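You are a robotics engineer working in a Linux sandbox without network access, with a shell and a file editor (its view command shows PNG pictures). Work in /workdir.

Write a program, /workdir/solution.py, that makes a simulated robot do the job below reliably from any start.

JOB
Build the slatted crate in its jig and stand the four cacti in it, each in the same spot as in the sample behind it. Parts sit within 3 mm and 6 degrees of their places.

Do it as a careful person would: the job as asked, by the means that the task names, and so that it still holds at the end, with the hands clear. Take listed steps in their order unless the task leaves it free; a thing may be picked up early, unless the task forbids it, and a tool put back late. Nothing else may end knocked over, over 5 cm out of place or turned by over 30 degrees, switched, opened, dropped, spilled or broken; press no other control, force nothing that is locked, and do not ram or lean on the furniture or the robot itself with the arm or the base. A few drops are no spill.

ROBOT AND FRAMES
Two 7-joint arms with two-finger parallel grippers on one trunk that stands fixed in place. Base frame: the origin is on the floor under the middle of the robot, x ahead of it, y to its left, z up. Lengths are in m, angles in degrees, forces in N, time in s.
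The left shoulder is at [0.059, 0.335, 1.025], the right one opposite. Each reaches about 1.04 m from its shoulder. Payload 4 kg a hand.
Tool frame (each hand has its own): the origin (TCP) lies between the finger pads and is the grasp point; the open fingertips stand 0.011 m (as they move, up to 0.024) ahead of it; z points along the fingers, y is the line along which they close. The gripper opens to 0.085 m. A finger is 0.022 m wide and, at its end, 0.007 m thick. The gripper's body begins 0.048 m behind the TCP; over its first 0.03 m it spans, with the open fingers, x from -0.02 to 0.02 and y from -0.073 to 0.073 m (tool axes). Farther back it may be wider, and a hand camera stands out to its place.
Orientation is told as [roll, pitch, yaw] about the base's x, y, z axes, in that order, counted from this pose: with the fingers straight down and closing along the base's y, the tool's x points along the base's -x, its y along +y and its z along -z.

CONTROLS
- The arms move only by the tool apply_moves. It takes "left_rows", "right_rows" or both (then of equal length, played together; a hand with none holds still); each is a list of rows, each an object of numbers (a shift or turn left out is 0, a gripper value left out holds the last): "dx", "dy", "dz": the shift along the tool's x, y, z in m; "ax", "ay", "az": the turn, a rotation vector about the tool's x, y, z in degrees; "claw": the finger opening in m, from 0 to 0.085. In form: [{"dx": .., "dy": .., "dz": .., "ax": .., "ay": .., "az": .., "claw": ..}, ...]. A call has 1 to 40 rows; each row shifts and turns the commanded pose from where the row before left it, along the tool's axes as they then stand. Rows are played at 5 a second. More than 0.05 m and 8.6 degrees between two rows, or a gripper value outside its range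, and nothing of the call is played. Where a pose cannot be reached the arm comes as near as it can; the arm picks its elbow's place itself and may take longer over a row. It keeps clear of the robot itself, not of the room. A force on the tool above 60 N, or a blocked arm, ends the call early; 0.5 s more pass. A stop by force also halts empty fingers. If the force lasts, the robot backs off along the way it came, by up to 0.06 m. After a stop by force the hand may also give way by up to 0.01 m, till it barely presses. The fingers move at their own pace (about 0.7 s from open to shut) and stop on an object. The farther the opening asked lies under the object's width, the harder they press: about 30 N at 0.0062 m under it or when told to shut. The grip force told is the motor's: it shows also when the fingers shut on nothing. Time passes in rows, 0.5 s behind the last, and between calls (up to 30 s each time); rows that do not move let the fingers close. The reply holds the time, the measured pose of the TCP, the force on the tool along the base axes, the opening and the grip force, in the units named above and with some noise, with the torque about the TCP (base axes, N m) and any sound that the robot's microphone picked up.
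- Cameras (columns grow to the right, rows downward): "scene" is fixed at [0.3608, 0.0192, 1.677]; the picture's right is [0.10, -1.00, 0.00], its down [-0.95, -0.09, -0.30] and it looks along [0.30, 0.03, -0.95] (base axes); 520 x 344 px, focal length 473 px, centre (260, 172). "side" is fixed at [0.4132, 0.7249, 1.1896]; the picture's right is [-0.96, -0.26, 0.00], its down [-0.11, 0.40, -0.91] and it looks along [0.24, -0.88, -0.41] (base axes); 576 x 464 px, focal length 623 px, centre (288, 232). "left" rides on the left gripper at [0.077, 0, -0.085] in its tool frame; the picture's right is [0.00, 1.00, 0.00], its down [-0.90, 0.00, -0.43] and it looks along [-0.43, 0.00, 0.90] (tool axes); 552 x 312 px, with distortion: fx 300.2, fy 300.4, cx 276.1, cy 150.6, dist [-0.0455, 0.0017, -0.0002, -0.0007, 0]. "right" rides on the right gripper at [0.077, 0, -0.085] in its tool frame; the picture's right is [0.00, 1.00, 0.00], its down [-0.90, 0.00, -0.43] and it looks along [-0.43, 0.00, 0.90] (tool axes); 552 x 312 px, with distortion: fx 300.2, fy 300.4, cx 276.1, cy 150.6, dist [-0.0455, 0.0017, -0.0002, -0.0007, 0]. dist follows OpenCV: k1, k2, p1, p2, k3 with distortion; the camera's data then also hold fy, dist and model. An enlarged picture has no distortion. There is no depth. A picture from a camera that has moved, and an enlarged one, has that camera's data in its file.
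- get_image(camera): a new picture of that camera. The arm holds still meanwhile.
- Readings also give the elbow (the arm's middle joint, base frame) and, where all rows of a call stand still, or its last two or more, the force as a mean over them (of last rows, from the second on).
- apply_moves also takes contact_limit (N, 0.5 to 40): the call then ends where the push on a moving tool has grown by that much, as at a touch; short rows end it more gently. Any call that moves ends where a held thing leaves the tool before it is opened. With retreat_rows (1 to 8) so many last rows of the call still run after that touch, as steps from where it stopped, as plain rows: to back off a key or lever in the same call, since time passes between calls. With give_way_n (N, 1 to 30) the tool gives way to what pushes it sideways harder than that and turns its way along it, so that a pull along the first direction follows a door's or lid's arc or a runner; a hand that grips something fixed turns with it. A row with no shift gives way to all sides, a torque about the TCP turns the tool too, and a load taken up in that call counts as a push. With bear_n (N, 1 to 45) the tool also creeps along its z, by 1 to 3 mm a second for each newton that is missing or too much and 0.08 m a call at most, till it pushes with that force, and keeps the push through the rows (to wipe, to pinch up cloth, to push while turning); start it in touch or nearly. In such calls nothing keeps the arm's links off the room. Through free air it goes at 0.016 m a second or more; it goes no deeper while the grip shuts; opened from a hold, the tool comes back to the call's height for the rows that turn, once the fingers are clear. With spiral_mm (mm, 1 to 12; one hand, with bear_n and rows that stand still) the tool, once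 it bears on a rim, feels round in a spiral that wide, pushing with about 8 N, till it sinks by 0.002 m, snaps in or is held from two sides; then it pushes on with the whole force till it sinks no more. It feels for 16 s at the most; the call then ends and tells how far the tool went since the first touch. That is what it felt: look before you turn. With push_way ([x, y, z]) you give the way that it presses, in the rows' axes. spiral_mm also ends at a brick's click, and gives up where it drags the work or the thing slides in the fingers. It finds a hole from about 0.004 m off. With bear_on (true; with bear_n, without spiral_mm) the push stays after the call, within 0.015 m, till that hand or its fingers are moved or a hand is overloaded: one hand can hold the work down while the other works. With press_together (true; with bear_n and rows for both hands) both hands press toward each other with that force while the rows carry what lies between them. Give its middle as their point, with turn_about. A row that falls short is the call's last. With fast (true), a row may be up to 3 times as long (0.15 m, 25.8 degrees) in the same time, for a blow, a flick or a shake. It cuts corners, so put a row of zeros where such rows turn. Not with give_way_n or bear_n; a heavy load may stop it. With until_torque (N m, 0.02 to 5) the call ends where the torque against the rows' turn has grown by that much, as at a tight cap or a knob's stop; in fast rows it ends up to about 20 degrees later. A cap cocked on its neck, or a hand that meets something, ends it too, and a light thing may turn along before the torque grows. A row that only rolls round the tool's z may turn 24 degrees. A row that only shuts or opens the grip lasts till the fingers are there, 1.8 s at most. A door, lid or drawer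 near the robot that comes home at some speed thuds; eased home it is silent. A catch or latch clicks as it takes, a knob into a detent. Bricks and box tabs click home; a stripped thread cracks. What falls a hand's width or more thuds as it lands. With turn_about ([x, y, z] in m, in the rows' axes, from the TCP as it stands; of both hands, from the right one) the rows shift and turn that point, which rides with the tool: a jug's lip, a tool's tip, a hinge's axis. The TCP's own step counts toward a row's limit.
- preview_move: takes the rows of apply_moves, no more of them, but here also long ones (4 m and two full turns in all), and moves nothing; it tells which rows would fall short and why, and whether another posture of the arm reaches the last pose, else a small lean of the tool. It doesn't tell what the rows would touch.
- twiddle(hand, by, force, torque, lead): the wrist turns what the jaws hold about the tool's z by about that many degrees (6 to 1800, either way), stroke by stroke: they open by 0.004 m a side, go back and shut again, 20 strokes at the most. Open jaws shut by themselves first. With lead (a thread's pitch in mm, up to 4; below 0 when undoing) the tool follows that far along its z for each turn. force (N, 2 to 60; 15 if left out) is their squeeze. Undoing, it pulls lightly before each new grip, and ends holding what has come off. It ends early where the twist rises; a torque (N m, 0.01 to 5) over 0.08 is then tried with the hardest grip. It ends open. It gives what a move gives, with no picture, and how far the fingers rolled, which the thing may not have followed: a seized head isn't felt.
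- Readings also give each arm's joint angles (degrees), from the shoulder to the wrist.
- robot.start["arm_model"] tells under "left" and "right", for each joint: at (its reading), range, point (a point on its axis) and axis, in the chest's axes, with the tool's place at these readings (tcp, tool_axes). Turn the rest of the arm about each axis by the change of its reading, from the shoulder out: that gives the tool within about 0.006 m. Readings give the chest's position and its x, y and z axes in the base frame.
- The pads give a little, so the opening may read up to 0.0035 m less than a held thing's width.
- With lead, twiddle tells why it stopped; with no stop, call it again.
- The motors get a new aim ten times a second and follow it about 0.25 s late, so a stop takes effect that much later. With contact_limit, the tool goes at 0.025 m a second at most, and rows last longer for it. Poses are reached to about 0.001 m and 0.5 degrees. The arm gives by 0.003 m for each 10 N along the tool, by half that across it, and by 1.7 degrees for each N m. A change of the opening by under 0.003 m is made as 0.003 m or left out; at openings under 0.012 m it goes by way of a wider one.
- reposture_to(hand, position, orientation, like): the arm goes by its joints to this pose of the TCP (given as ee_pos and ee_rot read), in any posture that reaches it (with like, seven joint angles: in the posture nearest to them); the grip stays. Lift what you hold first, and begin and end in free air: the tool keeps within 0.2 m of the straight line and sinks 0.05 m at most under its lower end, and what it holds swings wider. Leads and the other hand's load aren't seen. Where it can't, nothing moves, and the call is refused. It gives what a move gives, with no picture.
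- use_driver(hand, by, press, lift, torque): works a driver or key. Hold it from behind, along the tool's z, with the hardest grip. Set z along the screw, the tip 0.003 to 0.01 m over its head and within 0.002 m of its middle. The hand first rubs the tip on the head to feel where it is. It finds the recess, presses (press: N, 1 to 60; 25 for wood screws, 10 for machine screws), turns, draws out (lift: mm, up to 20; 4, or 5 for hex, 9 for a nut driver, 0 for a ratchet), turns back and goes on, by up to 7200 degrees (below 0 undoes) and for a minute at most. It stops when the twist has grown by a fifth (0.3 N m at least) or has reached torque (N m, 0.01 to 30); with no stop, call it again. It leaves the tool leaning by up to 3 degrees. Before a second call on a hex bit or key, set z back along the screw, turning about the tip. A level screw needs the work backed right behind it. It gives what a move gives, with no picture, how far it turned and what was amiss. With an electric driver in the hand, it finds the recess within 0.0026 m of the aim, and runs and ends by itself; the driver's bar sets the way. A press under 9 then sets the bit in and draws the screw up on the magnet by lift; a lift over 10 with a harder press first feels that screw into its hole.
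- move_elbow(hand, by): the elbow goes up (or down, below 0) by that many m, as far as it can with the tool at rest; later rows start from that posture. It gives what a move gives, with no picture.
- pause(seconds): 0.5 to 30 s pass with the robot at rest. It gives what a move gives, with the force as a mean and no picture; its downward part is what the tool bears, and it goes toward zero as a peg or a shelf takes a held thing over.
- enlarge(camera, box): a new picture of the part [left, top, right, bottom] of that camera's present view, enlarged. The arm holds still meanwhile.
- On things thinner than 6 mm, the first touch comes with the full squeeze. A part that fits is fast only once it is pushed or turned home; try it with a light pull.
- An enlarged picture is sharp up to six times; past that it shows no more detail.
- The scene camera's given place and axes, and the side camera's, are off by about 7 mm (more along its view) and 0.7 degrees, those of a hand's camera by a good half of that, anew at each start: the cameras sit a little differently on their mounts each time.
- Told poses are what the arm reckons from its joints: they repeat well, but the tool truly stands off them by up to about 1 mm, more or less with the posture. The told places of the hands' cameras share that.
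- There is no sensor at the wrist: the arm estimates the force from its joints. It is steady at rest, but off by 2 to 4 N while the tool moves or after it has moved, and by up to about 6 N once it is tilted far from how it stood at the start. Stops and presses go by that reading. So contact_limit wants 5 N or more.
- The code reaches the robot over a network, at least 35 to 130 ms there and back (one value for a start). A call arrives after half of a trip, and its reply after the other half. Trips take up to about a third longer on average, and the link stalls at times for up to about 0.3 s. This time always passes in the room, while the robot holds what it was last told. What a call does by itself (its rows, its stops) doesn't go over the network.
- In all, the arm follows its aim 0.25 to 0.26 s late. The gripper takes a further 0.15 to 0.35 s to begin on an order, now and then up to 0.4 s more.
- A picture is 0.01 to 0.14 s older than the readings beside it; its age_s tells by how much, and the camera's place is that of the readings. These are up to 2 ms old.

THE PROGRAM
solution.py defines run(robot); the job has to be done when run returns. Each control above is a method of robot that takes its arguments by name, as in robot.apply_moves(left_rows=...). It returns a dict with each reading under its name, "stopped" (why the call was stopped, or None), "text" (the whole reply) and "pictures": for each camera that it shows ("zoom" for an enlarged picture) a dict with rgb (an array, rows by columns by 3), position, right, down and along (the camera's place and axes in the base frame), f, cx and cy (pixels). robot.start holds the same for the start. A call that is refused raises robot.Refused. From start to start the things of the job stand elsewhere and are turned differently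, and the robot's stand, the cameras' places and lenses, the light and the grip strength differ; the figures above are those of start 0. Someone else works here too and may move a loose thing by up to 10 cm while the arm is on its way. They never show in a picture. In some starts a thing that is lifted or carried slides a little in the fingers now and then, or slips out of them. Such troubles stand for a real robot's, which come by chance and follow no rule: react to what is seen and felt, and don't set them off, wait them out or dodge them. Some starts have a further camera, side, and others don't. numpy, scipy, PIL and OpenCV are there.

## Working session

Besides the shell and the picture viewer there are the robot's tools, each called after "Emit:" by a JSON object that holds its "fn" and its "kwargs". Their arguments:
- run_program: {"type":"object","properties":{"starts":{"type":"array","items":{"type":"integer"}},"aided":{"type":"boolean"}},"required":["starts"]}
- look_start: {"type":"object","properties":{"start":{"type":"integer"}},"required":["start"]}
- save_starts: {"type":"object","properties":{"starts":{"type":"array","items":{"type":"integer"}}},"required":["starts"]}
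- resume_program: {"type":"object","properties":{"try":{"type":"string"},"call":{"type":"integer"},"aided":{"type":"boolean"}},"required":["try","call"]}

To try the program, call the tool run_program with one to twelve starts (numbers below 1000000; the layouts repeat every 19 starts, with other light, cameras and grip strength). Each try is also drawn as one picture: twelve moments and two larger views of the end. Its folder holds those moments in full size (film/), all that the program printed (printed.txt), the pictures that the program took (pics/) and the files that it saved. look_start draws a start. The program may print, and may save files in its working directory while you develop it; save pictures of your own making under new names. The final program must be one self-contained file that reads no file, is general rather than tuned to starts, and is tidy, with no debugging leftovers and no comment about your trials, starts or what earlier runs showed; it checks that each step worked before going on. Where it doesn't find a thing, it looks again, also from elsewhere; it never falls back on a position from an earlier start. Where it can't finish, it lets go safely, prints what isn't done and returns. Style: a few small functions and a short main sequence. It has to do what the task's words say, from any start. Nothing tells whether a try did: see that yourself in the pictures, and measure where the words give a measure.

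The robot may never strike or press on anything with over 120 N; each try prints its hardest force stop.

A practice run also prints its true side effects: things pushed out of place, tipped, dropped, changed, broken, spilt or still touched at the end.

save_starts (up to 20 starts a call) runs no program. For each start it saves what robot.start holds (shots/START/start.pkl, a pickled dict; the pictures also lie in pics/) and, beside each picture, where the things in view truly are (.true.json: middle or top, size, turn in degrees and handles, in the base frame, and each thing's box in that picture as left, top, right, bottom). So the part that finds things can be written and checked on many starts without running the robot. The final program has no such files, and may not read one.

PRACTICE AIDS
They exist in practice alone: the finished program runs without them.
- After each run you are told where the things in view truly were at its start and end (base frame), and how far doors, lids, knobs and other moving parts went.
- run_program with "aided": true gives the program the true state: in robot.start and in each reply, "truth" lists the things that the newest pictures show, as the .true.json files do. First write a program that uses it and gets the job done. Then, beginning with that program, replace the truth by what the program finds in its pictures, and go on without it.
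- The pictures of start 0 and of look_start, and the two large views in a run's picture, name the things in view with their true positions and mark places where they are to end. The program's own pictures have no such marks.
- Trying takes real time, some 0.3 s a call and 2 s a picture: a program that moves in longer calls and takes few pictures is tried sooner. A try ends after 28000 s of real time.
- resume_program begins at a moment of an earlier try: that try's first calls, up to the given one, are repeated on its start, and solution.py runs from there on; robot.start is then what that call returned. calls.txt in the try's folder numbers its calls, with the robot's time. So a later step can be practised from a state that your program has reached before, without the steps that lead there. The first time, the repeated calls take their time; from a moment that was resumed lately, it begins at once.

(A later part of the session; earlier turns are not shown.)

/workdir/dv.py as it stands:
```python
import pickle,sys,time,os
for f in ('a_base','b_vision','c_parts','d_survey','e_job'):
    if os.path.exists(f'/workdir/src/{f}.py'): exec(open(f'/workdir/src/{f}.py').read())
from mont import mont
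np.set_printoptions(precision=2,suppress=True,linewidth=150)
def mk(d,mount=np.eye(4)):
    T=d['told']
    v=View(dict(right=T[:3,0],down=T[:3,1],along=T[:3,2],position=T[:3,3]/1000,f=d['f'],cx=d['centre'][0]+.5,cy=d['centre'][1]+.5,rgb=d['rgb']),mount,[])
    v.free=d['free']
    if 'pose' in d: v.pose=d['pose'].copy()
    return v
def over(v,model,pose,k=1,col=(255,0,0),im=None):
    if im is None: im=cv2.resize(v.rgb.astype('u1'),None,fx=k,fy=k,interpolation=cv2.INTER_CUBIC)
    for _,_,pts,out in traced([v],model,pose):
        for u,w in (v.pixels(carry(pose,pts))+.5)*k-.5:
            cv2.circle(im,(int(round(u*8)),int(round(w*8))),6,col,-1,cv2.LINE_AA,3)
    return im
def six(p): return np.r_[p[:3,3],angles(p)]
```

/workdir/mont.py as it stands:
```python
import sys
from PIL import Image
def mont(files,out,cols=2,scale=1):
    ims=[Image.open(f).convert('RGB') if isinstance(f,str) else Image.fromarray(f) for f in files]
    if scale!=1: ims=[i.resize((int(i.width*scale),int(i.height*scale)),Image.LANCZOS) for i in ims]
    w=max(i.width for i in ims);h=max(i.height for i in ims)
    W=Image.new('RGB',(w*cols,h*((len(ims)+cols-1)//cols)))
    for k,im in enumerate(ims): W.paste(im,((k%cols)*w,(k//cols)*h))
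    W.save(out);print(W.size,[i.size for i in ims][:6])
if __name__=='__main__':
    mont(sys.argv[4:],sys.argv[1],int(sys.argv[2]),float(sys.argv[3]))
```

```bash
cd /workdir && cat src/e_job.py
```

```text
# ---------------------------------------------------------------- planning

SILL = block((SILL_EDGE, -500, 900), (SILL_EDGE + 30, 500, 920), 20, 5)
SAMPLE_BULK = np.r_[block((-48, -62, -29), (48, 62, 53), 14, 5), block((-20, -30, 66), (20, 30, 79), 14, 6)]
ASIDES = [frame(yaw=137.5 * n) @ frame(0.42 * n ** 0.5) @ frame(yaw=-137.5 * n) for n in range(36)]
LANDING = 9
Plan = namedtuple("Plan", "cost hand grip goal")


def clearance(poses, opening, spheres):
    """The least gap between a hand in these poses and the spheres."""
    boxes = hand_boxes(opening)
    middles, halves, least = boxes.mean(axis=1), (boxes[:, 1] - boxes[:, 0]) / 2, 50.0
    for pose in poses:
        local = shifted(inv(pose), spheres)
        local = local[norm(local[:, :2], axis=1) < 150]
        gaps = norm(np.maximum(np.abs(local[:, None, :3] - middles) - halves, 0), axis=2) - local[:, 3:]
        over_table = (carry(pose, middles)[:, 2] - halves @ np.abs(pose[2, :3])).min() - TABLE
        least = min(gaps.min(initial=least), over_table)
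    return least


def way(hand, pose, rise):
    """Poses along a hand's way up from a pose: first straight up, then to the travelling height."""
    low = hand.over(pose, rise)
    high = hand.aloft(low, OVER_ALL + 50)
    return [pose, hand.over(pose, rise / 2), low, frame(*(high - low)[:3, 3] / 2) @ low, high]


def effort(hand, pose, upright, rise, opening, spheres):
    """A cost for coming down to a pose, the last of the way without leaning; infinite if there is no room."""
    cost = max(hand.strain(pose), hand.strain(raised(pose, upright)))
    gap = clearance(way(hand, pose, rise), opening, spheres) if cost < np.inf else 0
    return cost + max(10 - gap, 0) / 2 if gap > 2.5 else np.inf


def best_plan(hands, part, grips, goals, spheres, handed=False):
    """The easiest way to take a part and bring it to one of the goals (pairs of pose and cost), if any."""
    best, starts = Plan(np.inf, None, None, None), []
    for hand, grip in itertools.product(hands, grips):
        taking = 0 if handed else effort(hand, part.pose @ grip.pose, 10, part.rise, grip.wide, spheres)
        starts.append((taking + grip.cost, hand, grip))
    for start, hand, grip in sorted(starts, key=lambda entry: entry[0]):
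        for goal, cost in goals:
            swing = abs(hand.turn_of(goal @ grip.pose)[2] - hand.turn_of(part.pose @ grip.pose)[2])
            cost += start + swing / 180 * (0.5 + abs(angles(grip.pose)[1]) / 15)
            if cost < best.cost:
                cost += effort(hand, goal @ grip.pose, part.entry, part.entry, grip.loose, spheres)
                best = Plan(cost, hand, grip, goal) if cost < best.cost else best
    return best if best.hand else None


def meeting(giver, hold, grip, place):
    """The easiest pose for a part to pass from a hold of one hand to a grip of the other, and its cost."""
    a, b = hold.pose[:3, 2], grip.pose[:3, 2]
    y, z = giver.side * (a - b) / norm(a - b), (a + b) / norm(a + b)
    fork = frame(*grip.pose[:3, 3])
    fork[:3, :3] = np.column_stack([np.cross(y, z), y, z])
    poses = [frame(*place, 0, pitch, yaw) @ inv(fork) for pitch in (-10, -25) for yaw in (0, -25, 25)]
    costs = [giver.strain(pose @ hold.pose) + giver.other.strain(pose @ grip.pose) for pose in poses]
    return poses[np.argmin(costs)], min(costs) + abs(a @ b) * 3


def passing_grips(giver, part, hold, place):
    """The grips by which the other hand can take a part out of a hold."""
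    body = shifted(raised(hold.pose, 2 * TABLE), hand_bulk(hold.wide, 7))
    for grip in part.grips:
        grip = grip._replace(wide=grip.width + 22)
        if -0.3 < hold.pose[:3, 2] @ grip.pose[:3, 2] < 0.35:
            gap = clearance([raised(grip.pose, 2 * TABLE + by) for by in (0, 25, 60)], grip.wide, body)
            if gap > 5:
                yield grip._replace(cost=grip.cost + max(15 - gap, 0) + meeting(giver, hold, grip, place)[1])


def best_rescue(hands, part, goals, spheres, fixtures, place):
    """The easiest hand and hold to pick up a fallen part, with a plan for the other hand to go on; or None."""
    starts = []
    for hand, hold in itertools.product(hands, part.fallen_grips()):
        pose = raised(part.pose @ hold.pose, LANDING)
        if clearance([pose], hold.wide, part.spheres()) > 0.5:
            starts.append((hold.cost + effort(hand, pose, 10, 30, hold.wide, np.r_[spheres, fixtures]), hand, hold))
    for cost, hand, hold in sorted(starts, key=lambda entry: entry[0])[:12]:
        if cost < np.inf:
            plan = best_plan([hand.other], part, passing_grips(hand, part, hold, place), goals, spheres, handed=True)
            if plan:
                return hand, hold, plan
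    return None


# ---------------------------------------------------------------- the work

class Job:
    """What is known of the table, and the steps that the hands take on it."""

    def __init__(self, robot):
        self.hands = left, right = Hand(robot, "left"), Hand(robot, "right")
        left.other, right.other = right, left
        self.crate, self.sample = frame(), None
        self.parts, self.fixtures, self.views, self.first_views = [], [], [], []

    @property
    def sides(self):
        return self.parts[:2]

    def overlook(self, x, y, points=None):
        """Pictures from both hands, held high on either side of a place on the table."""
        share, y = np.clip((x - 640) / 220, -0.7, 1.2), np.clip(y, -260, 260)
        leftward = y + 160 > self.hands[0].pose[1, 3]
        for hand in self.hands[::1 if leftward else -1]:
            target = (640 + 220 * share, y + 160 * hand.side, 750)
            hand.travel(hand.aiming(target, 470 + 50 * share, 0, 4 - 18 * share), opening=AJAR)
        return [hand.look(points) for hand in self.hands]

    def find_crate(self):
        """Find the jig, and set the cameras right by the floor that lies in it."""
        for x, y in ((660, -50), (760, 50), (560, 0)):
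            jig, score = find_fixture(self.overlook(x, y), JIG_LOOK, [])
            if score > 0.5:
                floors = [calibrate(hand, raised(jig, 18)) for hand in self.hands]
                self.hands[1].rest()
                return frames(np.mean([values_of(floor) for floor in floors], axis=0))
        raise Stuck("the jig was not found")

    def find_rack(self, name, pattern, pieces, slots, bulk):
        """The poses of the parts that stand in a rack."""
        pieces = np.concatenate([moved(slot, pieces) for slot in slots])
        for x, y in ((660, -50), (760, -150), (760, 100), (560, 0)):
            rack, likeness = find_fixture(self.overlook(x, self.crate[1, 3] + y), pattern, [self.crate])
            views = self.overlook(*rack[:2, 3], carry(rack, pieces[:, 0]))
            rack, score = locate(views, wooden(pieces), rack, (14, 14, 0, 0, 0, 8))
            if likeness + score > 0.85:
                self.fixtures.append(shifted(rack, bulk))
                return [rack @ slot for slot in slots]
        raise Stuck(f"the {name} were not found")

    def read_sample(self):
        """Find the sample; gives a cactus for each hole, to be stood and turned as there."""
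        scores = [dict.fromkeys(KINDS, 0.0) for _ in HOLES]
        for aside in (0, -70, 70, -130):
            rough = find_sample(self.overlook(880, self.crate[1, 3] + aside), self.crate)
            views = self.overlook(rough[0, 3], rough[1, 3] + aside, carry(rough, TOP_EDGES[:, 0]))
            self.sample, score = locate(views, wooden(TOP_EDGES), rough, (14, 14, 3, 0, 0, 8))
            if score < 0.35:
                continue
            fits = [{name: fit_cactus(views, kind, (self.sample @ hole)[:3, 3], 3) for name, kind in KINDS.items()}
                    for hole in HOLES]
            for row, fit in zip(scores, fits):
                row.update({name: row[name] + fit[name][1] for name in KINDS})
            order, lead = best_order(scores)
            if lead > 0.25:
                turns = [angles(inv(self.sample) @ fit[name][0])[2] for name, fit in zip(order, fits)]
                return [Cactus(name, hole @ frame(yaw=turn)) for name, hole, turn in zip(order, HOLES, turns)]
        raise Stuck("the sample cannot be read")

    def survey(self):
        """Find the crate's floor, read the sample and find every part."""
        self.crate = self.find_crate()
        self.fixtures = [shifted(self.crate, JIG_BULK)]
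        slats = self.find_rack("end slats", SLAT_RACK_LOOK, SLAT_EDGES, SLAT_SLOTS, SLAT_RACK_BULK)
        sides = self.find_rack("sides", SIDE_RACK_LOOK, SIDE_EDGES, SIDE_SLOTS, SIDE_RACK_BULK)
        self.parts = [Side("side", *poses) for poses in zip(sides, SIDE_SEATS)]
        self.parts += [Slat("end slat", *poses) for poses in zip(slats, SLAT_SEATS)]
        self.parts += sorted(self.read_sample(), key=lambda cactus: cactus.kind.stems[:, 2].max())
        self.find_cacti()
        self.first_views = self.views

    def loose_cacti(self):
        return [part for part in self.parts if isinstance(part, Cactus) and not part.done]

    def scan(self):
        """Take pictures of the whole table; gives spots all over it, but for the crate and the sample."""
        self.views = self.overlook(860, self.crate[1, 3] - 50) + self.overlook(640, self.crate[1, 3] - 50)
        spots = table_spots(3)
        for box in (self.sample, self.crate):
            spots = spots[(np.abs(carry(inv(box), spots)[:, :2]) > [58, 72]).any(axis=1)]
        return spots

    def find_cacti(self):
        """Look over the whole table for the cacti that are not yet in the crate, standing or fallen."""
        spots, missing = self.scan(), self.loose_cacti()
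        for spot in likely_spots(self.views, spots, len(missing) + 4):
            if missing:
                views = self.overlook(*spot[:2], spot + lattice([-8, 8], [-8, 8], [0, 95]))
                fits = [(*fit_cactus(views, cactus.kind, spot, 10), cactus) for cactus in missing]
                pose, score, cactus = max(fits, key=lambda fit: fit[1])
                if score > 0.47:
                    cactus.pose = pose
                    missing.remove(cactus)
        for cactus in missing:
            self.find_fallen(cactus, spots)

    def find_fallen(self, part, spots):
        """Look for a part that lies or leans at one of the spots; True if it is found."""
        spots = (spots[spots[:, 0] < 930][::2, None] + axis(*range(2, 45, 6))).reshape(-1, 3)
        known = [other for other in self.parts if other is not part and other.pose is not None]
        tried = [(other.pose @ other.middle)[:3, 3] for other in known if other.tilt > 20 and other.name == part.name]
        reach, best = norm(shifted(inv(part.middle), part.bulk)[:, :3], axis=1).max() + 10, (None, 0.45)
        for pose in likely_poses(self.views, part, spots, 80, self.first_views):
            spot = (pose @ part.middle)[:3, 3]
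            if len(tried) < 5 and best[1] < 0.58 and all(norm(spot - other) > 25 for other in tried):
                tried.append(spot)
                views = self.overlook(*spot[:2], spot + ring(reach, reach, 0))
                best = max(best, fit_fallen(views, part, spot), key=lambda fit: fit[1])
        if best[0] is not None:
            part.pose = part.resting(best[0])
        return best[0] is not None

    def search(self, part):
        """Look for a lost part; a wooden one that has not fallen anywhere is next looked for in its rack."""
        if isinstance(part, Cactus):
            self.find_cacti()
        elif not self.find_fallen(part, self.scan()):
            part.pose = part.slot

    def obstacles(self, without):
        others = [part.spheres() for part in self.parts if part.pose is not None and part not in without]
        return np.concatenate([SILL, shifted(self.sample, SAMPLE_BULK)] + others)

    def seats(self, part):
        return [(self.crate @ part.seat @ frame(yaw=turn), 0.5 * (turn != 0)) for turn in part.turns]

    def parking(self, part):
        """Goals where a part can stand aside: across the battens, in its rack, or on bare table before the jig."""
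        if isinstance(part, Side):
            return [(self.crate @ frame(z=68, yaw=angles(part.seat)[2]), 0.0)]
        if isinstance(part, Slat):
            return [(part.slot @ frame(yaw=turn), 0.0) for turn in part.turns]
        spots = carry(self.crate, lattice(np.arange(-165, -104, 15), np.arange(-280, 61, 10), [-18]))
        gaps = norm(spots[:, None, :2] - self.obstacles([])[:, :2], axis=2).min(axis=1)
        bare = evidence(self.views, BARE_LOOK, spots) > 0.6
        scores = np.minimum(gaps, 90) * bare - 0.02 * norm(spots - self.crate[:3, 3], axis=1)
        return [(frame(*spots[scores.argmax()], yaw=turn), 0.0) for turn in part.turns if scores.max() > 30]

    def clear_the_way(self, part):
        """Stand aside the cactus that is in the way, or else the part itself, to take it differently."""
        cacti = [cactus for cactus in self.loose_cacti() if cactus.pose is not None]
        plans = (best_plan(self.hands, part, part.grips, goals, self.obstacles([part] + cacti))
                 for goals in (self.seats(part), self.parking(part)))
        for wish in filter(None, plans):
            poses = way(wish.hand, part.pose @ wish.grip.pose, part.rise) + [wish.goal @ wish.grip.pose]
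            gaps = {cactus: clearance(poses, wish.grip.wide, cactus.spheres()) for cactus in cacti} | {part: 3}
            for cactus in sorted(cacti, key=gaps.get):
                plan = self.fetch(cactus, self.parking(cactus)) if gaps[cactus] <= 3 else None
                if plan:
                    return self.stand(plan.hand, cactus, plan.goal)
        raise Stuck("there is no room to take it")

    def fetch(self, part, goals):
        """Take a part in a way that suits one of the goals; gives the plan, or None if there is no such way."""
        for _ in range(6):
            plan = best_plan(self.hands, part, part.grips, goals, self.obstacles([part]))
            if plan is None:
                return None
            self.hover(plan.hand, part, plan.grip, part.rise)
            if self.look_over(plan.hand, part) < 8:
                self.pinch(plan.hand, part, plan.grip, part.rise)
                self.lift(plan.hand, part, plan.grip, part.rise)
                return plan
        raise Lost(part, "it cannot be made out clearly")

    def rescue(self, part):
        """Pick up a fallen part and pass it to the other hand; gives that hand's plan, or None if there is none."""
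        place, fixtures = carry(self.crate, [(-60, -130, 180)])[0], np.concatenate(self.fixtures)
        for _ in range(4):
            rescue = best_rescue(self.hands, part, self.seats(part), self.obstacles([part]), fixtures, place)
            if rescue is None:
                return None
            hand, hold, plan = rescue
            self.hover(hand, part, hold, 40)
            if self.look_over(hand, part) < 4:
                self.pinch(hand, part, hold, 40)
                self.lift(hand, part, hold, 40)
                self.hand_over(hand, part, plan.grip, meeting(hand, hold, plan.grip, place)[0])
                return plan
        raise Lost(part, "it cannot be made out clearly")

    def hand_over(self, giver, part, grip, pose):
        """Pass the held part to the other hand, at that pose."""
        taker, lying = giver.other, part.pose
        for hand, goal, opening in ((giver, pose @ inv(part.held), None), (taker, pose @ grip.pose, grip.wide)):
            start = hand.over(goal, 70 * (hand is taker))
            if not (hand.travel(hand.hanging(start), opening=opening) and hand.move(start, 20)):
                raise Stuck("the hands cannot be brought together")
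        part.pose = giver.pose @ part.held
        try:
            self.pinch(taker, part, grip, 70)
            giver.grip(part.grip.loose)
            taker.load, part.grip, part.held = part, grip, inv(grip.pose)
            giver.move(giver.aim @ frame(z=60), 8)
        finally:
            part.pose = lying
            for hand in (giver, taker) if taker.load else (taker, giver):
                hand.move(hand.hanging(hand.aim), 20)

    def hover(self, hand, part, grip, rise):
        hand.other.rest()
        if not hand.travel(hand.over(part.pose @ grip.pose, rise), opening=grip.wide):
            raise Stuck("the hand was stopped on its way")
        if abs(hand.opening - grip.wide) > 3:
            hand.grip(grip.wide)

    def look_over(self, hand, part):
        """Correct a part's pose from the hand above it; gives how far off it was."""
        view = hand.look(part.spheres()[:, :3], 20)
        if part.tilt < 10:
            pose, score = locate([view], part.model, part.pose, part.slack)
        else:
            pivot = frame(*(part.pose @ part.middle)[:3, 3])
            pose, _ = locate([view], part.shape, part.pose, (10, 10, 0, 0, 0, 6), pivot)
            pose, score = locate([view], part.shape, pose, (2, 2, 4, 2, 2, 1), pivot)
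        if score < 0.4:
            raise Lost(part, "it is not where it was seen")
        shift, turn = mismatch(pose @ part.middle, part.pose @ part.middle)
        part.pose = pose if part.tilt < 10 else part.resting(pose)
        return max(shift, turn / 3)

    def pinch(self, hand, part, grip, rise):
        """Come down by touch and shut the fingers on a part."""
        goal = part.pose @ grip.pose
        hand.move(hand.over(goal, rise), 5)
        free = hand.feel(goal, 4, 8)
        if free or hand.pose[2, 3] - goal[2, 3] < LANDING * grip.fallen:
            if not free:
                hand.move(raised(hand.aim, tuck(grip.wide) - tuck(grip.width)))
            hand.grip(max(grip.width - SQUEEZE, 0))
            if hand.holds(grip):
                return
            hand.grip(grip.wide)
        hand.move(hand.over(goal, rise), 8)
        raise Stuck("the fingers did not get hold of it")

    def lift(self, hand, part, grip, rise):
        hand.load, part.grip = part, grip
        part.held = part.squared(inv(hand.pose) @ part.pose)
        hand.move(hand.over(hand.aim, 10), 2.5)
        hand.move(hand.over(part.pose @ grip.pose, rise), 5)

    def ferry(self, hand, part, pose):
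        """Carry the held part to a pose, passing over everything on the table."""
        hanging = hand.pose[2, 3] - part.lowest(hand.pose @ part.held)
        if not hand.travel(hand.over(pose @ inv(part.held), 0), OVER_ALL + hanging):
            raise Stuck("the hand was stopped on its way")

    def let_go(self, hand, part, pose, rise):
        hand.grip(part.grip.loose)
        part.pose = pose
        hand.move(hand.over(hand.aim, rise), 8)

    def stand(self, hand, part, goal):
        """Set the held part down by touch alone."""
        self.ferry(hand, part, raised(goal, part.rise))
        hand.feel(raised(goal, -3) @ inv(part.held), 3, 6)
        self.let_go(hand, part, goal, part.rise)

    def watch(self, hand, target):
        """Bring the other hand's camera to where it sees a point at this hand's fingers from the side."""
        watcher = hand.other
        body = shifted(hand.pose, hand_bulk(hand.opening, 25))

        def cost(pose):
            cramped = max(35 - clearance([pose], AJAR, body), 0)
            distance = norm(pose[:3, 3] - target)
            return watcher.strain(pose) / 4 + cramped + distance / 200 - 2 * abs(pose[:3, 0] @ hand.pose[:3, 1])

        best = min((watcher.aiming(target, distance, yaw * watcher.side, -22)
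                    for yaw in (0, 20, 270, 295) for distance in (340, 390, 450)), key=cost)
        if mismatch(watcher.pose, best)[0] > 30:
            watcher.travel(best, opening=AJAR)

    def sight(self, hand, spheres, walls=True):
        """A picture of a part in the crate, set right by floor and walls, and how far off those seemed to stand."""
        view = hand.look(np.r_[spheres[:, :3], carry(self.crate, lattice([-48, 48], [-62, 62], [0, 59]))], 10)
        bodies = [spheres] + [part.spheres() for part in self.parts if part.done]
        marks = FLOOR_EDGES[view.clear_of(bodies, carry(self.crate, FLOOR_EDGES[:, 0]))]
        if walls and all(side.done for side in self.sides):
            marks = np.r_[marks, WALL_EDGES[view.clear_of([spheres], carry(self.crate, WALL_EDGES[:, 0]))]]
        offset = locate([view], wooden(marks), self.crate, (4, 4, 0.1, 0.1, 0.1, 1.5))[0] @ inv(self.crate)
        view.pose = inv(offset) @ view.pose
        return view, offset

    def measure(self, hand, part):
        """See from both hands how the part lies in one; gives how far the crate seems to stand off from it."""
        spheres = shifted(hand.pose @ part.held, part.bulk)
        self.watch(hand, spheres[:, :3].mean(axis=0) + [0, 0, 20])
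        (own, offset), (other, _) = self.sight(hand, spheres), self.sight(hand.other, spheres)
        holder = inv(offset) @ hand.pose
        pivot = frame(*carry(holder, [(0, 0, 10)])[0], yaw=angles(holder)[2])
        expected = inv(pivot) @ holder @ part.squared(part.held)
        guesses = [pivot @ frame(pitch=turn) @ expected for turn in (0, -10, 10)]
        fits = [locate([own, other], part.outline, guess, part.wobble, pivot) for guess in guesses]
        pose, score = max(fits, key=lambda fit: fit[1] - 0.005 * mismatch(fit[0], guesses[0])[1])
        if score < 0.25:
            raise Stuck("it cannot be seen in the hand")
        part.held = inv(holder) @ pose
        return offset

    def dip(self, hand, part, seat):
        """Dip a slat into its grooves and look again: one that catches turns in the fingers, too lightly to be felt."""
        before, free = part.held, hand.feel(raised(seat, part.entry - 14), 3, 7)
        hand.move(raised(seat, part.entry), 4)
        self.measure(hand, part)
        return free and part.apart(before, part.held) < 4

    def lower(self, hand, part, seats):
        """Lower the hand by touch toward each in turn of some poses that may seat its part; True once one does."""
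        for seat in seats:
            hand.move(raised(seat, part.clear), 4)
            if isinstance(part, Slat) and not self.dip(hand, part, seat):
                break
            hand.feel(raised(seat, 3), 4, 7)
            if hand.pose[2, 3] - seat[2, 3] < part.leeway + 1.8:
                hand.feel(raised(seat, -6), 1.5, 7)
            if hand.pose[2, 3] - seat[2, 3] < part.leeway:
                return True
            if hand.pose[2, 3] - seat[2, 3] < part.clear - 6:
                hand.move(raised(hand.aim, 8), 2)
                break
        hand.move(raised(seat, part.entry), 4)
        return False

    def insert(self, hand, part, goal):
        """Line the held part up by sight and lower it into its seat, a little more aside at each new try."""
        self.ferry(hand, part, raised(goal, part.entry))
        part.pose, asides = goal, itertools.cycle(ASIDES)
        for _ in range(16):
            before = part.held
            offset = self.measure(hand, part)
            if isinstance(part, Cactus):
                goal = goal @ frame(yaw=angles(inv(before) @ part.held)[2])
            seat = offset @ goal @ inv(part.held)
            if hand.stretch(seat) > REACH or clearance([seat], part.grip.loose, self.obstacles([part])) < 0.5:
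                raise Stuck("it has turned too far in the fingers")
            if part.apart(before, part.held) >= 4:
                hand.travel(raised(seat, part.entry), hand.pose[2, 3])
            elif self.lower(hand, part, (next(asides) @ seat for _ in range(part.pokes))):
                return self.let_go(hand, part, goal, part.entry)
        raise Stuck("it will not go in")

    def judge(self, views, part):
        """Settle from some views whether a part sits in its seat."""
        pose, score = locate(views, part.model, part.pose, part.settle, part.pose @ part.foot)
        off = inv(self.crate @ part.seat @ part.foot) @ pose @ part.foot
        part.done = score > 0.3 and norm(off[:3, 3] / part.tolerance) < 1 and off[2, 2] > np.cos(np.radians(6))
        if score <= 0.3:
            raise Lost(part, "it cannot be seen in its seat")
        part.pose = pose

    def lean(self, views, side):
        upright = self.crate @ side.seat
        pose, _ = locate(views, side.model, upright, (1, 0.5, 0.5, 7, 0, 0.5), upright @ side.foot)
        return abs(angles(inv(upright) @ pose)[0])

    def inspect(self, hand, part):
        """See from both hands whether a part has stayed in its seat; a side that leans is stood upright."""
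        planted = isinstance(part, Cactus)
        views = [self.sight(camera, part.spheres(), planted)[0] for camera in (hand, hand.other)]
        self.judge(views, part)
        for side in self.sides * 2:
            if side.done and not planted and self.lean(views, side) > 1.4 and self.straighten(side):
                views = [self.sight(camera, side.spheres(), walls=False)[0] for camera in self.hands]

    def review(self):
        """Look at the finished crate from both sides, for a cactus that a later one has put out of place."""
        cacti = [part for part in self.parts if isinstance(part, Cactus)]
        self.overlook(*self.crate[:2, 3])
        views = [self.sight(hand, np.concatenate([cactus.spheres() for cactus in cacti]))[0] for hand in self.hands]
        for cactus in cacti:
            with contextlib.suppress(Lost):
                self.judge(views, cactus)

    def straighten(self, side):
        """Stand a side upright by shutting the fingers on it where it belongs; False if no hand can get at it."""
        side.pose = upright = self.crate @ side.seat
        grips = [grip._replace(wide=24) for grip in side.grips]
        plan = best_plan(self.hands, side, grips, [(upright, 0.0)], self.obstacles([side]))
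        if plan:
            self.hover(plan.hand, side, plan.grip, side.rise)
            side.pose, side.grip = self.sight(plan.hand, side.spheres(), walls=False)[1] @ upright, plan.grip
            self.pinch(plan.hand, side, plan.grip, side.rise)
            self.let_go(plan.hand, side, upright, side.rise)
            self.watch(plan.hand, upright[:3, 3])
        return plan is not None

    def put_back(self):
        """Set down whatever is held: as it lay, or where it can stand."""
        for hand in self.hands:
            part = hand.load
            if part:
                goals = [(part.pose, 0.0)] if part.grip.fallen else self.parking(part) or self.seats(part)
                self.stand(hand, part, min(goals, key=lambda goal: hand.strain(goal[0] @ inv(part.held)))[0])

    def go_at(self, part):
        """The next thing to do toward seating a part."""
        if part.pose is None:
            raise Lost(part, "it has not been found")
        plan = self.fetch(part, self.seats(part)) if part.tilt < 55 else None
        if plan is None and part.tilt > 20:
            plan = self.rescue(part)
        if plan is None:
            return self.clear_the_way(part)
        self.insert(plan.hand, part, plan.goal)
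        self.inspect(plan.hand, part)

    def install(self, part):
        """Go at a part until it is seen to sit in its place."""
        for _ in range(12):
            try:
                self.put_back()
                self.go_at(part)
            except Stuck as reason:
                print(f"{part.name}: {reason}")
                if isinstance(reason, Lost):
                    self.search(reason.part)
            if part.done:
                return
        raise Stuck(f"the {part.name} could not be put in its place")


def run(robot):
    job = Job(robot)
    try:
        job.survey()
        for part in job.parts:
            job.install(part)
        job.review()
        for cactus in job.loose_cacti():
            job.install(cactus)
    except (Stuck, robot.Refused) as reason:
        left = ", ".join(part.name for part in job.parts if not part.done) or "the whole job"
        print(f"Stopped, as {reason}. Not done: {left}.")
    for step in (job.put_back, *(hand.rest for hand in job.hands)):
        with contextlib.suppress(Stuck, robot.Refused):
            step()
```

```bash
cd /workdir && cat src/z_debug.py && cat t53.py && cat lg2.py lg.sh show.py
```

```text
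# ======== debug wrapper (not part of the final file)
import pickle, time, traceback, os
_log = open('log.txt', 'w'); _n = [0]; _truth = {}; _t = [0.0]; _pic = [0]
np.set_printoptions(precision=1, suppress=True, linewidth=200)
def LOG(*a):
    print('%5.0f' % _t[0], *a, file=_log); _log.flush()
def _six(p): return np.r_[p[:3, 3], angles(p)]
class _Robot:
    def __init__(s, r): s.r = r; s.start = r.start; s.Refused = r.Refused; s.calls = 0; s.note(r.start)
    def note(s, o):
        if 'time' in o: _t[0] = o['time']
        if 'truth' in o:
            _truth['now'] = o['truth']
            for x in o['truth']:
                if 'cactus' in x['name']:
                    c = 1000 * np.array(x['centre']); old = _truth.get(x['name']); _truth[x['name']] = c
                    if old is not None and norm(old - c) > 4 and x['foot_top_z'][0] < 0.735: LOG('MOVED', x['name'], old, c, 'tilt', x['tilt'])
    def __getattr__(s, name):
        def call(**k):
            try: o = getattr(s.r, name)(**k)
            except Exception as e:
                LOG('REFUSED', name, str(e)[:300]); raise
            s.calls += 1; s.note(o); _pic[0] = s.calls
            if name not in ('enlarge', 'pause'):
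                h = 'left' if 'left_rows' in k or k.get('hand') == 'left' else 'right'
                head = ' | '.join(l for l in o['text'].split('\n') if l.strip() and not l.startswith(('time', 'left_', 'right_', 'chest', 'left joints', 'right joints')))
                if name != 'apply_moves' or o['stopped'] or 'contact_limit' in k or 'claw' in k[h + '_rows'][0] and 'dx' not in k[h + '_rows'][0] or len(head) > 60:
                    LOG('  #%d' % s.calls, name[:5], h[0], k.get('contact_limit', ''), (1000 * np.array(o[h + '_ee_pos'])), 'F', o[h + '_wrist_force'], 'w %.1f' % (1000 * o[h + '_gripper_width']), 'g', o[h + '_grasp_force'], o['stopped'] or '', head[:400], o[h + '_joint angles'] if 'reach' in head else '')
            return o
        return call
_View = View.__init__
def _vi(s, *a):
    _View(s, *a); s.id = _pic[0]; s.hands = a[2]
View.__init__ = _vi
def _dump(v): return dict(id=v.id, told=v.told, pose=v.pose.copy(), f=v.f, centre=v.centre, free=np.packbits(v.free), hands=v.hands)
_rec = []; _extra = []
_locate = locate
def locate(views, model, guess, spread, pivot=None):
    t = time.time(); pose, score = _locate(views, model, guess, spread, pivot)
    import sys
    f = sys._getframe(1); who = f.f_code.co_name
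    if who == '<listcomp>' and f.f_back.f_code.co_name != 'fit_cactus': f = f.f_back; who = f.f_code.co_name
    if who not in ('fit_cactus', 'calibrate', 'fit_fallen') and f.f_back.f_code.co_name != 'fit_cactus':
        part = f.f_locals.get('part'); part = f.f_locals.get('side', part); isp = part is not None and model in (part.model, part.outline, part.shape)
        pv = guess if pivot is None else pivot
        extra = ''
        if isp and 'now' in _truth:
            mid = carry(pose, [(0, 0, 0)])[0]; key = part.name.split()[0] if 'cactus' in part.name else part.name
            c = [x for x in _truth['now'] if key in x['name'] and 'dresser' not in x['name']]
            if c:
                x = min(c, key=lambda x: norm(1000 * np.array(x['centre'][:2]) - mid[:2]))
                extra = 'true %s top %.0f yaw %s tilt %s' % (1000 * np.array(x['centre']), 1000 * x['foot_top_z'][1], x['yaw'], x['tilt'])
        LOG('  L%d' % len(_rec), who[:7], [v.id for v in views], part.name if isp else 'marks', 'd', _six(inv(pv) @ pose @ inv(guess) @ pv), '%.2f' % score, _six(pose) if isp else '', extra)
        _rec.append(dict(views=[_dump(v) for v in views], guess=guess, pose=pose, spread=spread, pivot=pivot, name=part.name if isp else 'marks',
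                         traces=[(tr[0].id, tr[0].pixels(carry(pose, tr[2])).astype('f4')) for tr in traced(views, model, pose)], truth=_truth.get('now')))
    return pose, score
_fit = fit_cactus; _fits = []
def fit_cactus(views, kind, spot, w):
    name = [k for k in KINDS if KINDS[k] is kind][0]
    r = _fit(views, kind, spot, w); r[1] > 0.4 and LOG('  fit', [v.id for v in views], spot[:2], name, _six(r[0])[[0, 1, 5]], '%.2f' % r[1])
    _fits.append(dict(views=[_dump(v) for v in views], spot=spot, name=name, truth=_truth.get('now'))); return r
_best = best_plan
def best_plan(hands, part, *a, **k):
    t = time.time(); p = _best(hands, part, *a, **k)
    LOG('plan', part.name, *(('%.1f' % p.cost, p.hand.name, p.hand.turn_of(part.pose @ p.grip.pose), p.hand.turn_of(p.goal @ p.grip.pose), p.grip.width, p.goal[:3, 3]) if p else [None]), '%.1fs' % (time.time() - t)); return p
_resc = best_rescue
def best_rescue(hands, part, goals, spheres, fixtures, place):
    t = time.time(); r = _resc(hands, part, goals, spheres, fixtures, place)
    if r:
        m = meeting(r[0], r[1], r[2].grip, place)[0]
        LOG('rescue', r[0].name, 'w', r[1].width, _six(part.pose @ r[1].pose), 'meet', _six(m @ r[1].pose), _six(m @ r[2].grip.pose), '%.1fs' % (time.time() - t))
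    else: LOG('rescue None')
    return r
_ff = fit_fallen
def fit_fallen(views, part, spot):
    p, s = _ff(views, part, spot); LOG('fallen', [v.id for v in views], part.name, spot, None if p is None else _six(p), '%.2f' % s)
    _extra.append(dict(name=part.name, spot=spot, pose=p, views=[_dump(v) for v in views], truth=_truth.get('now'))); return p, s
def _wrap(name):
    f = globals()[name]
    def g(*a):
        r = f(*a); LOG(name, *[(_six(x) if getattr(x, 'shape', 0) == (4, 4) else x) for x in (r if isinstance(r, tuple) else [r])]); return r
    globals()[name] = g
for _k in ('find_fixture', 'find_sample', 'best_order', 'calibrate'): _wrap(_k)
_print = print
def print(*a, **k):
    _print(*a, **k)
    if 'file' not in k: LOG('PRINT', *a)
import copy
_states = {}
def _bare(r): return {k: v for k, v in r.items() if k not in ('pictures', 'truth')}
def _state(job):
    hs = []
    for h in job.hands:
        lens = copy.copy(h.lens); lens.rgb = lens.shades = lens.colours = lens.free = None; lens.white = lens.white.astype('u1') * 0
        hs.append(dict(name=h.name, reading=_bare(h.reading), side=h.side, aim=h.aim, shoulder=h.shoulder, mount=h.mount, camera=h.camera, lens=dict(lens.__dict__)))
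    return dict(hands=hs, start=_bare(job.hands[0].robot.start), crate=job.crate, sample=job.sample,
                parts=[(type(p).__name__, p.name, p.pose, p.seat, p.done) for p in job.parts], fixtures=job.fixtures)
_go_at = Job.go_at
def _go(s, part):
    if 'views' not in _states: _states['views'] = pickle.dumps([(cv2.imencode('.jpg', v.rgb.astype('u1'), [1, 97])[1].tobytes(), _dump(v)) for v in s.first_views])
    n = s.hands[0].robot.calls; _states[n] = pickle.dumps(_state(s)); LOG('state', n, part.name)
    return _go_at(s, part)
Job.go_at = _go
def _restore(robot, blob):
    st = pickle.loads(blob); job = Job.__new__(Job); robot.start = st['start']; robot.calls = _CALL; job.hands = []
    for d in st['hands']:
        h = Hand.__new__(Hand); h.__dict__.update(d); h.robot = robot; h.load = None
        h.lens = View.__new__(View); h.lens.__dict__.update(d['lens']); job.hands.append(h)
    job.hands = tuple(job.hands); job.hands[0].other, job.hands[1].other = job.hands[::-1]
    job.crate, job.sample, job.views, job.parts, job.fixtures = st['crate'], st['sample'], [], [], st.get('fixtures'); job.first_views = []
    for jpg, v in pickle.loads(_VIEWS) if '_VIEWS' in globals() else []:
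        t = v['told']; job.first_views.append(View(dict(rgb=cv2.imdecode(np.frombuffer(jpg, 'u1'), 1), right=t[:3, 0], down=t[:3, 1], along=t[:3, 2], position=t[:3, 3] / 1000, f=v['f'], cx=v['centre'][0] + .5, cy=v['centre'][1] + .5), inv(t) @ v['pose'], v['hands']))
    job.views = job.first_views
    for cls, name, pose, seat, done in st['parts']:
        p = Cactus(name.split()[0], seat) if cls == 'Cactus' else globals()[cls](name, pose, seat)
        p.pose, p.done = pose, done; job.parts.append(p)
    if job.fixtures is None:
        y = job.crate[1, 3]; job.fixtures = [shifted(job.crate, JIG_BULK), shifted(frame(683, y + 185, TABLE), SLAT_RACK_BULK), shifted(frame(752, y - 195, TABLE), SIDE_RACK_BULK)]
    return job
_run = run
def run(robot):
    t = time.time()
    try: _run(_Robot(robot))
    except Exception:
        LOG(traceback.format_exc()); raise
    finally:
        pickle.dump(dict(rec=_rec, fits=_fits, states=_states, extra=_extra), open('rec.pkl', 'wb')); LOG('real time %.0f' % (time.time() - t))
_end = _run
def _run(robot):
    _end(robot)
    seen = {}
    for r in _rec:
        for x in r['truth'] or []:
            if 'side' in x['name'] or 'floor' in x['name']: seen[(x['name'], x['centre'][0] > 0.68 and 'side' in x['name'])] = x
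    LOG('END', [(x['name'][-5:], x['centre'], x['tilt']) for x in seen.values()])
# slat in-hand fits against the truth
import sys
from rv import *
def cases(pat):
    for d in sorted(glob.glob('runs/'+pat+'_start*')):
        if not os.path.exists(d+'/rec.pkl'): continue
        r=Run.__new__(Run); r.d=d; r.rec=rec=pickle.load(open(d+'/rec.pkl','rb'))['rec']; r.Z=__import__('zoomidx').zooms(d)
        L={int(l.split()[1][1:]):l for l in open(d+'/log.txt') if len(l.split())>2 and l.split()[2]=='measure' and 'end slat' in l}
        groups={}
        for i in sorted(L): groups.setdefault(tuple(v['id'] for v in rec[i]['views']),[]).append(i)
        for g in groups.values():
            i=g[0]; sc=[float(re.search(r'\] (-?\d\.\d\d) \[',L[j]).group(1)) for j in g]
            k=int(np.argmax([s-0.005*mismatch(rec[j]['pose'],rec[i]['guess'])[1] for s,j in zip(sc,g)]))
            R=rec[g[k]]; xs=[x for x in R['truth'] or [] if 'end slat' in x['name'] and x['centre'][2]>0.81]
            if xs: yield r,i,R,sc[k],xs[0]
import re
def err(pose,x):
    return pose[:3,3]-1000*np.array(x['centre']), np.degrees(np.arccos(min(1,pose[2,2])))-x['tilt']
if __name__=='__main__':
    A=[]
    for r,i,R,sc,x in cases(sys.argv[1]):
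        e,t=err(R['pose'],x); A.append([*e,t,sc])
        if abs(t)>3.5 or abs(e[0])>3.5 or abs(e[2])>4: print(r.d[5:],i,e,'dt %.1f tilt %d sc %.2f'%(t,x['tilt'],sc),'y',x['centre'][1])
    A=np.array(A); print(len(A),np.median(A,0),np.percentile(abs(A-np.median(A,0)),[68,95],axis=0))
# compact log with only the best of each three measure fits
import sys,re,subprocess
out=subprocess.run(['./lg.sh']+sys.argv[1:4]+['L[0-9]* sight\\|lean'],capture_output=True,text=True).stdout.split('\n'); buf=[]
for l in out:
    if ' measure ' in l:
        buf.append(l)
        if len(buf)==3: print(re.sub(r' measure \[\d+, \d+\]',' m',max(buf,key=lambda l:float(l.split('] ')[2].split()[0])))); buf=[]
    else: print(l.replace('the force on the tool',''))
#!/bin/bash
# lg.sh run:start t0 t1 : compact log
d=$(ls -d runs/${1%%:*}_start${1##*:}); grep -v "  fit" $d/log.txt | awk -v a=$2 -v b=$3 '$1>=a && $1<=b' | sed 's/stopped in row \([0-9]*\) ([a-z ]*): \(.\{0,22\}\).*/STOP\1 \2/; s/  */ /g; s/end slat/slat/; s/ cactus//; s/-0\. /0 /g; s/\b0\. /0 /g; s/\[ /[/g; s/ apply//' | cut -c1-170 | grep -v "${4:-L[0-9]* sight}"
import sys,pickle,glob,cv2,numpy as np
from PIL import Image
from mont import mont
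d=glob.glob('runs/'+sys.argv[1].replace(':','*_start')+('' if ':' in sys.argv[1] else '*'))[0];R=pickle.load(open(d+'/rec.pkl','rb'))['rec']
k=float(sys.argv[2]);cols=int(sys.argv[3]);ims=[]
Z=__import__("zoomidx").zooms(d)
def pic(i):
    im=np.array(Image.open(Z[i]).convert('RGB'));return cv2.resize(im,None,fx=k,fy=k,interpolation=cv2.INTER_CUBIC)
for a in sys.argv[4:]:
    if a[0]=='p': ims.append(pic(int(a[1:])));continue
    ids=[int(x) for x in a.split('+')]
    for v in R[ids[0]]['views']:
        im=pic(v['id'])
        for n,j in enumerate(ids):
          for i,px in R[j]['traces']:
            if i==v['id']:
                for u,w in(px+.5)*k-.5: cv2.circle(im,(int(u*8),int(w*8)),5,[(255,0,0),(0,80,255),(0,80,255)][n],-1,cv2.LINE_AA,3)
        ims.append(im)
mont(ims,'v/a.png',cols,1)
```

```bash
cd /workdir && ls runs | tail -12 && python lg2.py 033:25 780 1060 | cut -c1-200
```

```text
028_start11
028_start12
028_start13
028_start15
029_start15
030_start15
031_start15
032_start15
033_start21
033_start22
033_start24
033_start25
 782 L146 m barrel d [-0.9 -0.6 0.3 -0.2 0.4 -0.3] 0.80 [660. -16.3 815. 0.2 -0.4 -1.6] true [661. -17. 844.] top 874 yaw -68.0 tilt 1
 788 #498 r 7 [660.3 -18.4 799.4] F [0.1, -0.9, -2.4] w 23.6 g 17.8 
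 790 #499 r 7 [660.2 -18.1 796.6] F [-0.6, 0.1, -0.7] w 23.6 g 17.3 STOP6  
 791 #500 r [660.2 -18.2 796.6] F [-0.5, 0.1, -0.8] w 30.8 g 0.0 
 796 L151 judge [503, 505] barrel d [0.6 -0.7 0.6 -1. 0.2 -4.6] 0.63 [661.1 -18. 739.5 -1. 0.2 -5.9] true [662. -18. 769.] top 798 yaw -68.0 tilt 0
 796 state 505 column
 796 plan column 0.2 right [0 8. -167.4] [0 8. -185.7] 14.5 [695.4 -63.4 738.9] 3.2s
 815 L152 look_ov [512] column d [-0.4 -0.4 0.1 -0.2 0.1 -0.9] 0.91 [566.3 -17.3 730.1 -0.2 0.1 11.8] true [567. -17. 772.] top 813 yaw -119.0 tilt 0
 820 #514 r 8 [564.6 -17.5 799.9] F [-0.7, -1.5, -1.9] w 25.6 g 0.0 
 822 #515 r [564.6 -17.6 800.1] F [-0.7, -1.6, -1.7] w 15.2 g 20.3 
 845 L156 m column d [-4.8 -0.3 2.8 -0.2 6. -12. ] 0.71 [693.7 -61.7 818.3 0.4 3.8 -18. ] true [695. -64. 857.] top 899 yaw -137.0 tilt 0
 850 L162 m column d [4. 0.2 -2.7 -0.7 -5.4 5.2] 0.89 [696.6 -64. 812.6 -0.3 -4.2 -0.6] true [694. -65. 853.] top 896 yaw -137.0 tilt 4
 855 L166 m column d [-2.1 -0.4 -0.6 -0.3 6.8 -6. ] 0.87 [694.3 -63.2 814.1 -0.8 2.7 -11.4] true [696. -64. 855.] top 897 yaw -137.0 tilt 1
 862 #540 r 7 [691.8 -64. 811.2] F [-0.3, -0.5, -3.9] w 15.2 g 20.0 
 864 #541 r 7 [692.1 -63.7 809. ] F [0.1, -0.4, -2.9] w 15.2 g 20.3 STOP7  
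 866 #542 r [691.3 -64.2 809. ] F [0.8, -1.2, -3.2] w 20.8 g 0.0 
 871 L170 judge [545, 547] column d [-0.7 -1.2 3. 0 1. 6.4] 0.89 [694.4 -64.4 741.8 0 1. -5.2] true [696. -65. 781.] top 822 yaw -137.0 tilt 0
 871 state 547 cluster
 871 plan cluster 1.8 right [0 0 -157.9] [0 0 -177.4] 19 [660.4 -63.4 738.9] 1.1s
 889 L171 look_ov [555] cluster d [0.8 -0.2 0.1 -0.1 0.1 2.3] 0.95 [625.3 -249.3 730.1 -0.1 0.1 27.5] true [625. -250. 770.] top 809 yaw 29.0 tilt 0
 894 #557 r 8 [625.4 -249.1 791.7] F [-0.1, 2.2, -1.2] w 30.0 g 0.1 
 895 #558 r [625.6 -249.4 792. ] F [-0.7, 1.6, -0.6] w 18.8 g 19.1 
 918 L176 m cluster d [3.2 0.7 3. 0.2 -4.5 -2.6] 0.82 [661.1 -64.4 817.7 -0.5 -5.4 2.8] true [660. -65. 854.] top 894 yaw 6.0 tilt 0
 923 L179 m cluster d [-1.1 0.3 3. 0 -0.6 0.4] 0.75 [660.9 -62. 817.9 0.6 0.5 6.1] true [663. -64. 851.] top 893 yaw 6.0 tilt 5
 930 #577 r 7 [664.6 -63.6 805.3] F [-0.8, -1.1, -2.3] w 18.4 g 18.4 STOP20  
 937 L184 m cluster d [0.2 0.5 0.6 0.2 -1.9 3.5] 0.71 [659.2 -64.7 815.9 0 2.1 9.3] true [662. -65. 849.] top 890 yaw 4.0 tilt 8
 944 #585 r 7 [665.1 -63.2 804.7] F [-0.7, 1.3, -2.2] w 18.4 g 18.8 STOP20  
 952 L190 m cluster d [-0.9 0.8 -2. 0.2 0.7 -5.7] 0.62 [655. -63.2 813.9 0.3 9.3 0 ] true [662. -65. 849.] top 890 yaw 2.0 tilt 12
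 957 L194 m cluster d [-2. 1.1 1.7 0 -1.4 -6.9] 0.87 [661.3 -64.5 816. -0.5 1.5 -1.3] true [661. -65. 849.] top 890 yaw 2.0 tilt 2
 964 #598 r 7 [658.1 -63.4 800.3] F [0.7, -0.6, -0.6] w 18.4 g 18.1 STOP20  
 972 L199 m cluster d [0.7 0.9 -4.8 -0.1 -1.4 -7. ] 0.85 [659.4 -64.1 809.9 -0.1 1.4 -1.3] true [660. -65. 848.] top 888 yaw 1.0 tilt 1
 977 L206 m cluster d [3.5 0.6 2. 0.2 -2.5 -3.7] 0.85 [662.4 -63.2 817.3 -0.9 -7.2 2. ] true [659. -64. 853.] top 893 yaw 1.0 tilt 0
 982 L209 m cluster d [-1.8 0.6 3.2 0.2 -2. -0.3] 0.79 [661. -62.4 818. 0.4 1.4 5.4] true [662. -64. 850.] top 891 yaw 2.0 tilt 6
 986 L214 m cluster d [-1.8 1. -0.6 0.1 -3. -5.2] 0.88 [660.1 -63.5 814.6 0.3 3.1 0.5] true [661. -64. 847.] top 888 yaw 2.0 tilt 5
 990 L219 m cluster d [-0.8 0.7 -0.2 0 -1.5 -7.3] 0.85 [660.2 -63.8 814.5 -0.2 1.4 -1.5] true [659. -65. 847.] top 888 yaw 2.0 tilt 2
 997 #626 r 7 [658.1 -62.7 800.6] F [-0.2, 0.0, 1.5] w 18.4 g 18.6 
 1006 L224 m cluster d [1.4 0.7 -5.4 0.3 -1.3 -7.5] 0.83 [658.6 -63.6 810. -0.4 1.5 -1.7] true [659. -64. 849.] top 889 yaw 1.0 tilt 1
 1011 L229 m cluster d [-0.7 0.8 4.4 -0.1 0.6 -6.3] 0.83 [661.4 -63.1 818.9 0.1 -0.6 -0.6] true [660. -64. 853.] top 893 yaw 1.0 tilt 1
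 1015 L236 m cluster d [3.4 0.5 -0.7 0.2 -3. -3.8] 0.87 [661.9 -63.9 814.5 -0.7 -7.2 2.1] true [659. -64. 849.] top 889 yaw 1.0 tilt 0
 1020 L239 m cluster d [-1.2 0.5 2.3 0.2 -1.3 -0.6] 0.77 [659.8 -63.2 817.4 0.4 1.3 4.9] true [661. -65. 849.] top 891 yaw 1.0 tilt 7
 1027 #650 r 7 [663.4 -63.8 804.1] F [0.6, -2.1, 4.8] w 18.0 g 18.6 
 1036 L245 m cluster d [-2.2 1.4 -1.8 0.1 -1. -5.1] 0.87 [655.1 -63.6 813.7 0.5 10.7 0.3] true [660. -64. 847.] top 889 yaw 0.0 tilt 12
 1036 PRINT cluster: it has turned too far in the fingers
 1046 MOVED big potted cluster [526. -40. 815.] [527. -41. 770.] tilt 1
 1046 #661 r 6 [522.8 -39.5 790.7] F [0.5, -0.6, -1.4] w 18.0 g 18.0 STOP18  
 1048 #662 r [522.6 -39.3 790.7] F [0.1, -0.3, -1.8] w 25.2 g 0.0 
 1050 state 663 cluster
 1050 plan cluster 1.8 right [0 0 -3.] [0 0 2.6] 19 [660.4 -63.4 738.9] 1.5s
```

```bash
cd /workdir && python show.py 033:25 1.3 2 176 179 190 199 && cat t51.py t52.py rv.py
```

```text
(1436, 1640) [(718, 410), (718, 410), (718, 410), (718, 410), (718, 410), (718, 410)]
# in-hand measurement errors against the truth
import sys
from rv import *
H={'barrel':30,'column':42,'cluster':40,'saguaro':47}
E={}
for d in sorted(glob.glob('runs/'+sys.argv[1]+'_start*')):
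    if not os.path.exists(d+'/rec.pkl'): continue
    rec=pickle.load(open(d+'/rec.pkl','rb'))['rec']
    L={int(l.split()[1][1:]):l for l in open(d+'/log.txt') if len(l.split())>2 and l.split()[2]=='measure'}
    ids=sorted(L); row={}
    for i in ids[::3]:
        sc=[float(L[j].split('] ')[2].split()[0])-0.005*mismatch(rec[j]['pose'],rec[i]['guess'])[1] for j in (i,i+1,i+2)]
        R=rec[i+int(np.argmax(sc))]; k=R['name'].split()[0]
        if k not in H or not R['truth']: continue
        x=[x for x in R['truth'] if k in x['name']]
        if not x: continue
        e=carry(R['pose'],[(0,0,H[k])])[0]-1000*np.array(x[0]['centre']); E.setdefault(k,[]).append(e); row.setdefault(k[:3],[]).append(round(e[2],1))
    print(d[5:],{k:[float(x) for x in v] for k,v in row.items()})
for k,v in E.items(): print(k,len(v),np.median(v,0),np.std(v,0))
import sys
from rv import *
ims=[]
for a in sys.argv[1:]:
    n,i=a.split('/'); r=Run(n); R=r.rec[int(i)]; part=Cactus(R['name'].split()[0],frame())
    x=[x for x in R['truth'] if R['name'].split()[0] in x['name']][0]
    for v in r.views(int(i)):
        k=2.2; im=draw(v,part.outline,[R['pose']],k,7); c=(v.pixels(carry(R['pose'],[(0,0,40)]))[0]*k).astype(int)
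        ims.append(cv2.copyMakeBorder(im,300,300,300,300,0)[c[1]+300-230:c[1]+300+230,c[0]+300-160:c[0]+300+160])
mont(ims,'v/a.png',4,1)
# rebuild views of a recorded run for offline tests
import glob,pickle,numpy as np,cv2
from PIL import Image
from dv import *
class Run:
    def __init__(s,name):
        s.d=glob.glob('runs/'+name.replace(':','*_start'))[0]; D=pickle.load(open(s.d+'/rec.pkl','rb')); s.rec=D['rec']; s.fits=D['fits']
        s.Z=__import__("zoomidx").zooms(s.d)
    def view(s,v):
        t=v['told']; pic=dict(rgb=np.array(Image.open(s.Z[v['id']]).convert('RGB')),right=t[:3,0],down=t[:3,1],along=t[:3,2],position=t[:3,3]/1000,f=v['f'],cx=v['centre'][0]+.5,cy=v['centre'][1]+.5)
        o=View(pic,inv(t)@v['pose'],v['hands']); o.id=v['id']; return o
    def views(s,i): return [s.view(v) for v in s.rec[i]['views']]
def draw(view,model,poses,k=1.5,r=9):
    im=cv2.resize(view.rgb.astype(np.uint8),None,fx=k,fy=k,interpolation=cv2.INTER_CUBIC)
    for pose,c in zip(poses,[(255,0,0),(0,60,255),(255,255,0)]):
        for _,_,pts,_ in traced([view],model,pose):
            for u,w in (view.pixels(carry(pose,pts))+.5)*k-.5: cv2.circle(im,(int(u*8),int(w*8)),r,c,-1,cv2.LINE_AA,3)
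    return im
def six(p): return np.round(np.r_[p[:3,3],angles(p)],1)
import json
def raw(r,i,ref):
    """view of zoom id i, taken by the same hand as the recorded view ref (k: 0 left, 1 right)"""
    v,k=ref; J=json.load(open(r.Z[i][:-4]+'.json')); J['rgb']=np.array(Image.open(r.Z[i]).convert('RGB'))
    o=View(J,inv(v['told'])@v['pose'],[]); cam=inv(v['hands'][0][0])@v['told']
    o=View(J,inv(v['told'])@v['pose'],[(o.told@inv(cam),6)]); o.id=i; return o
def sample_views(r):
    ids=sorted(r.Z); R=[R for R in r.rec[:6] if R['name']=='marks' and R['spread'][0]==14][-1]
    k=ids.index(R['views'][1]['id'])
    return [raw(r,ids[k+1+j],(R['views'][j],j)) for j in (0,1)]
```

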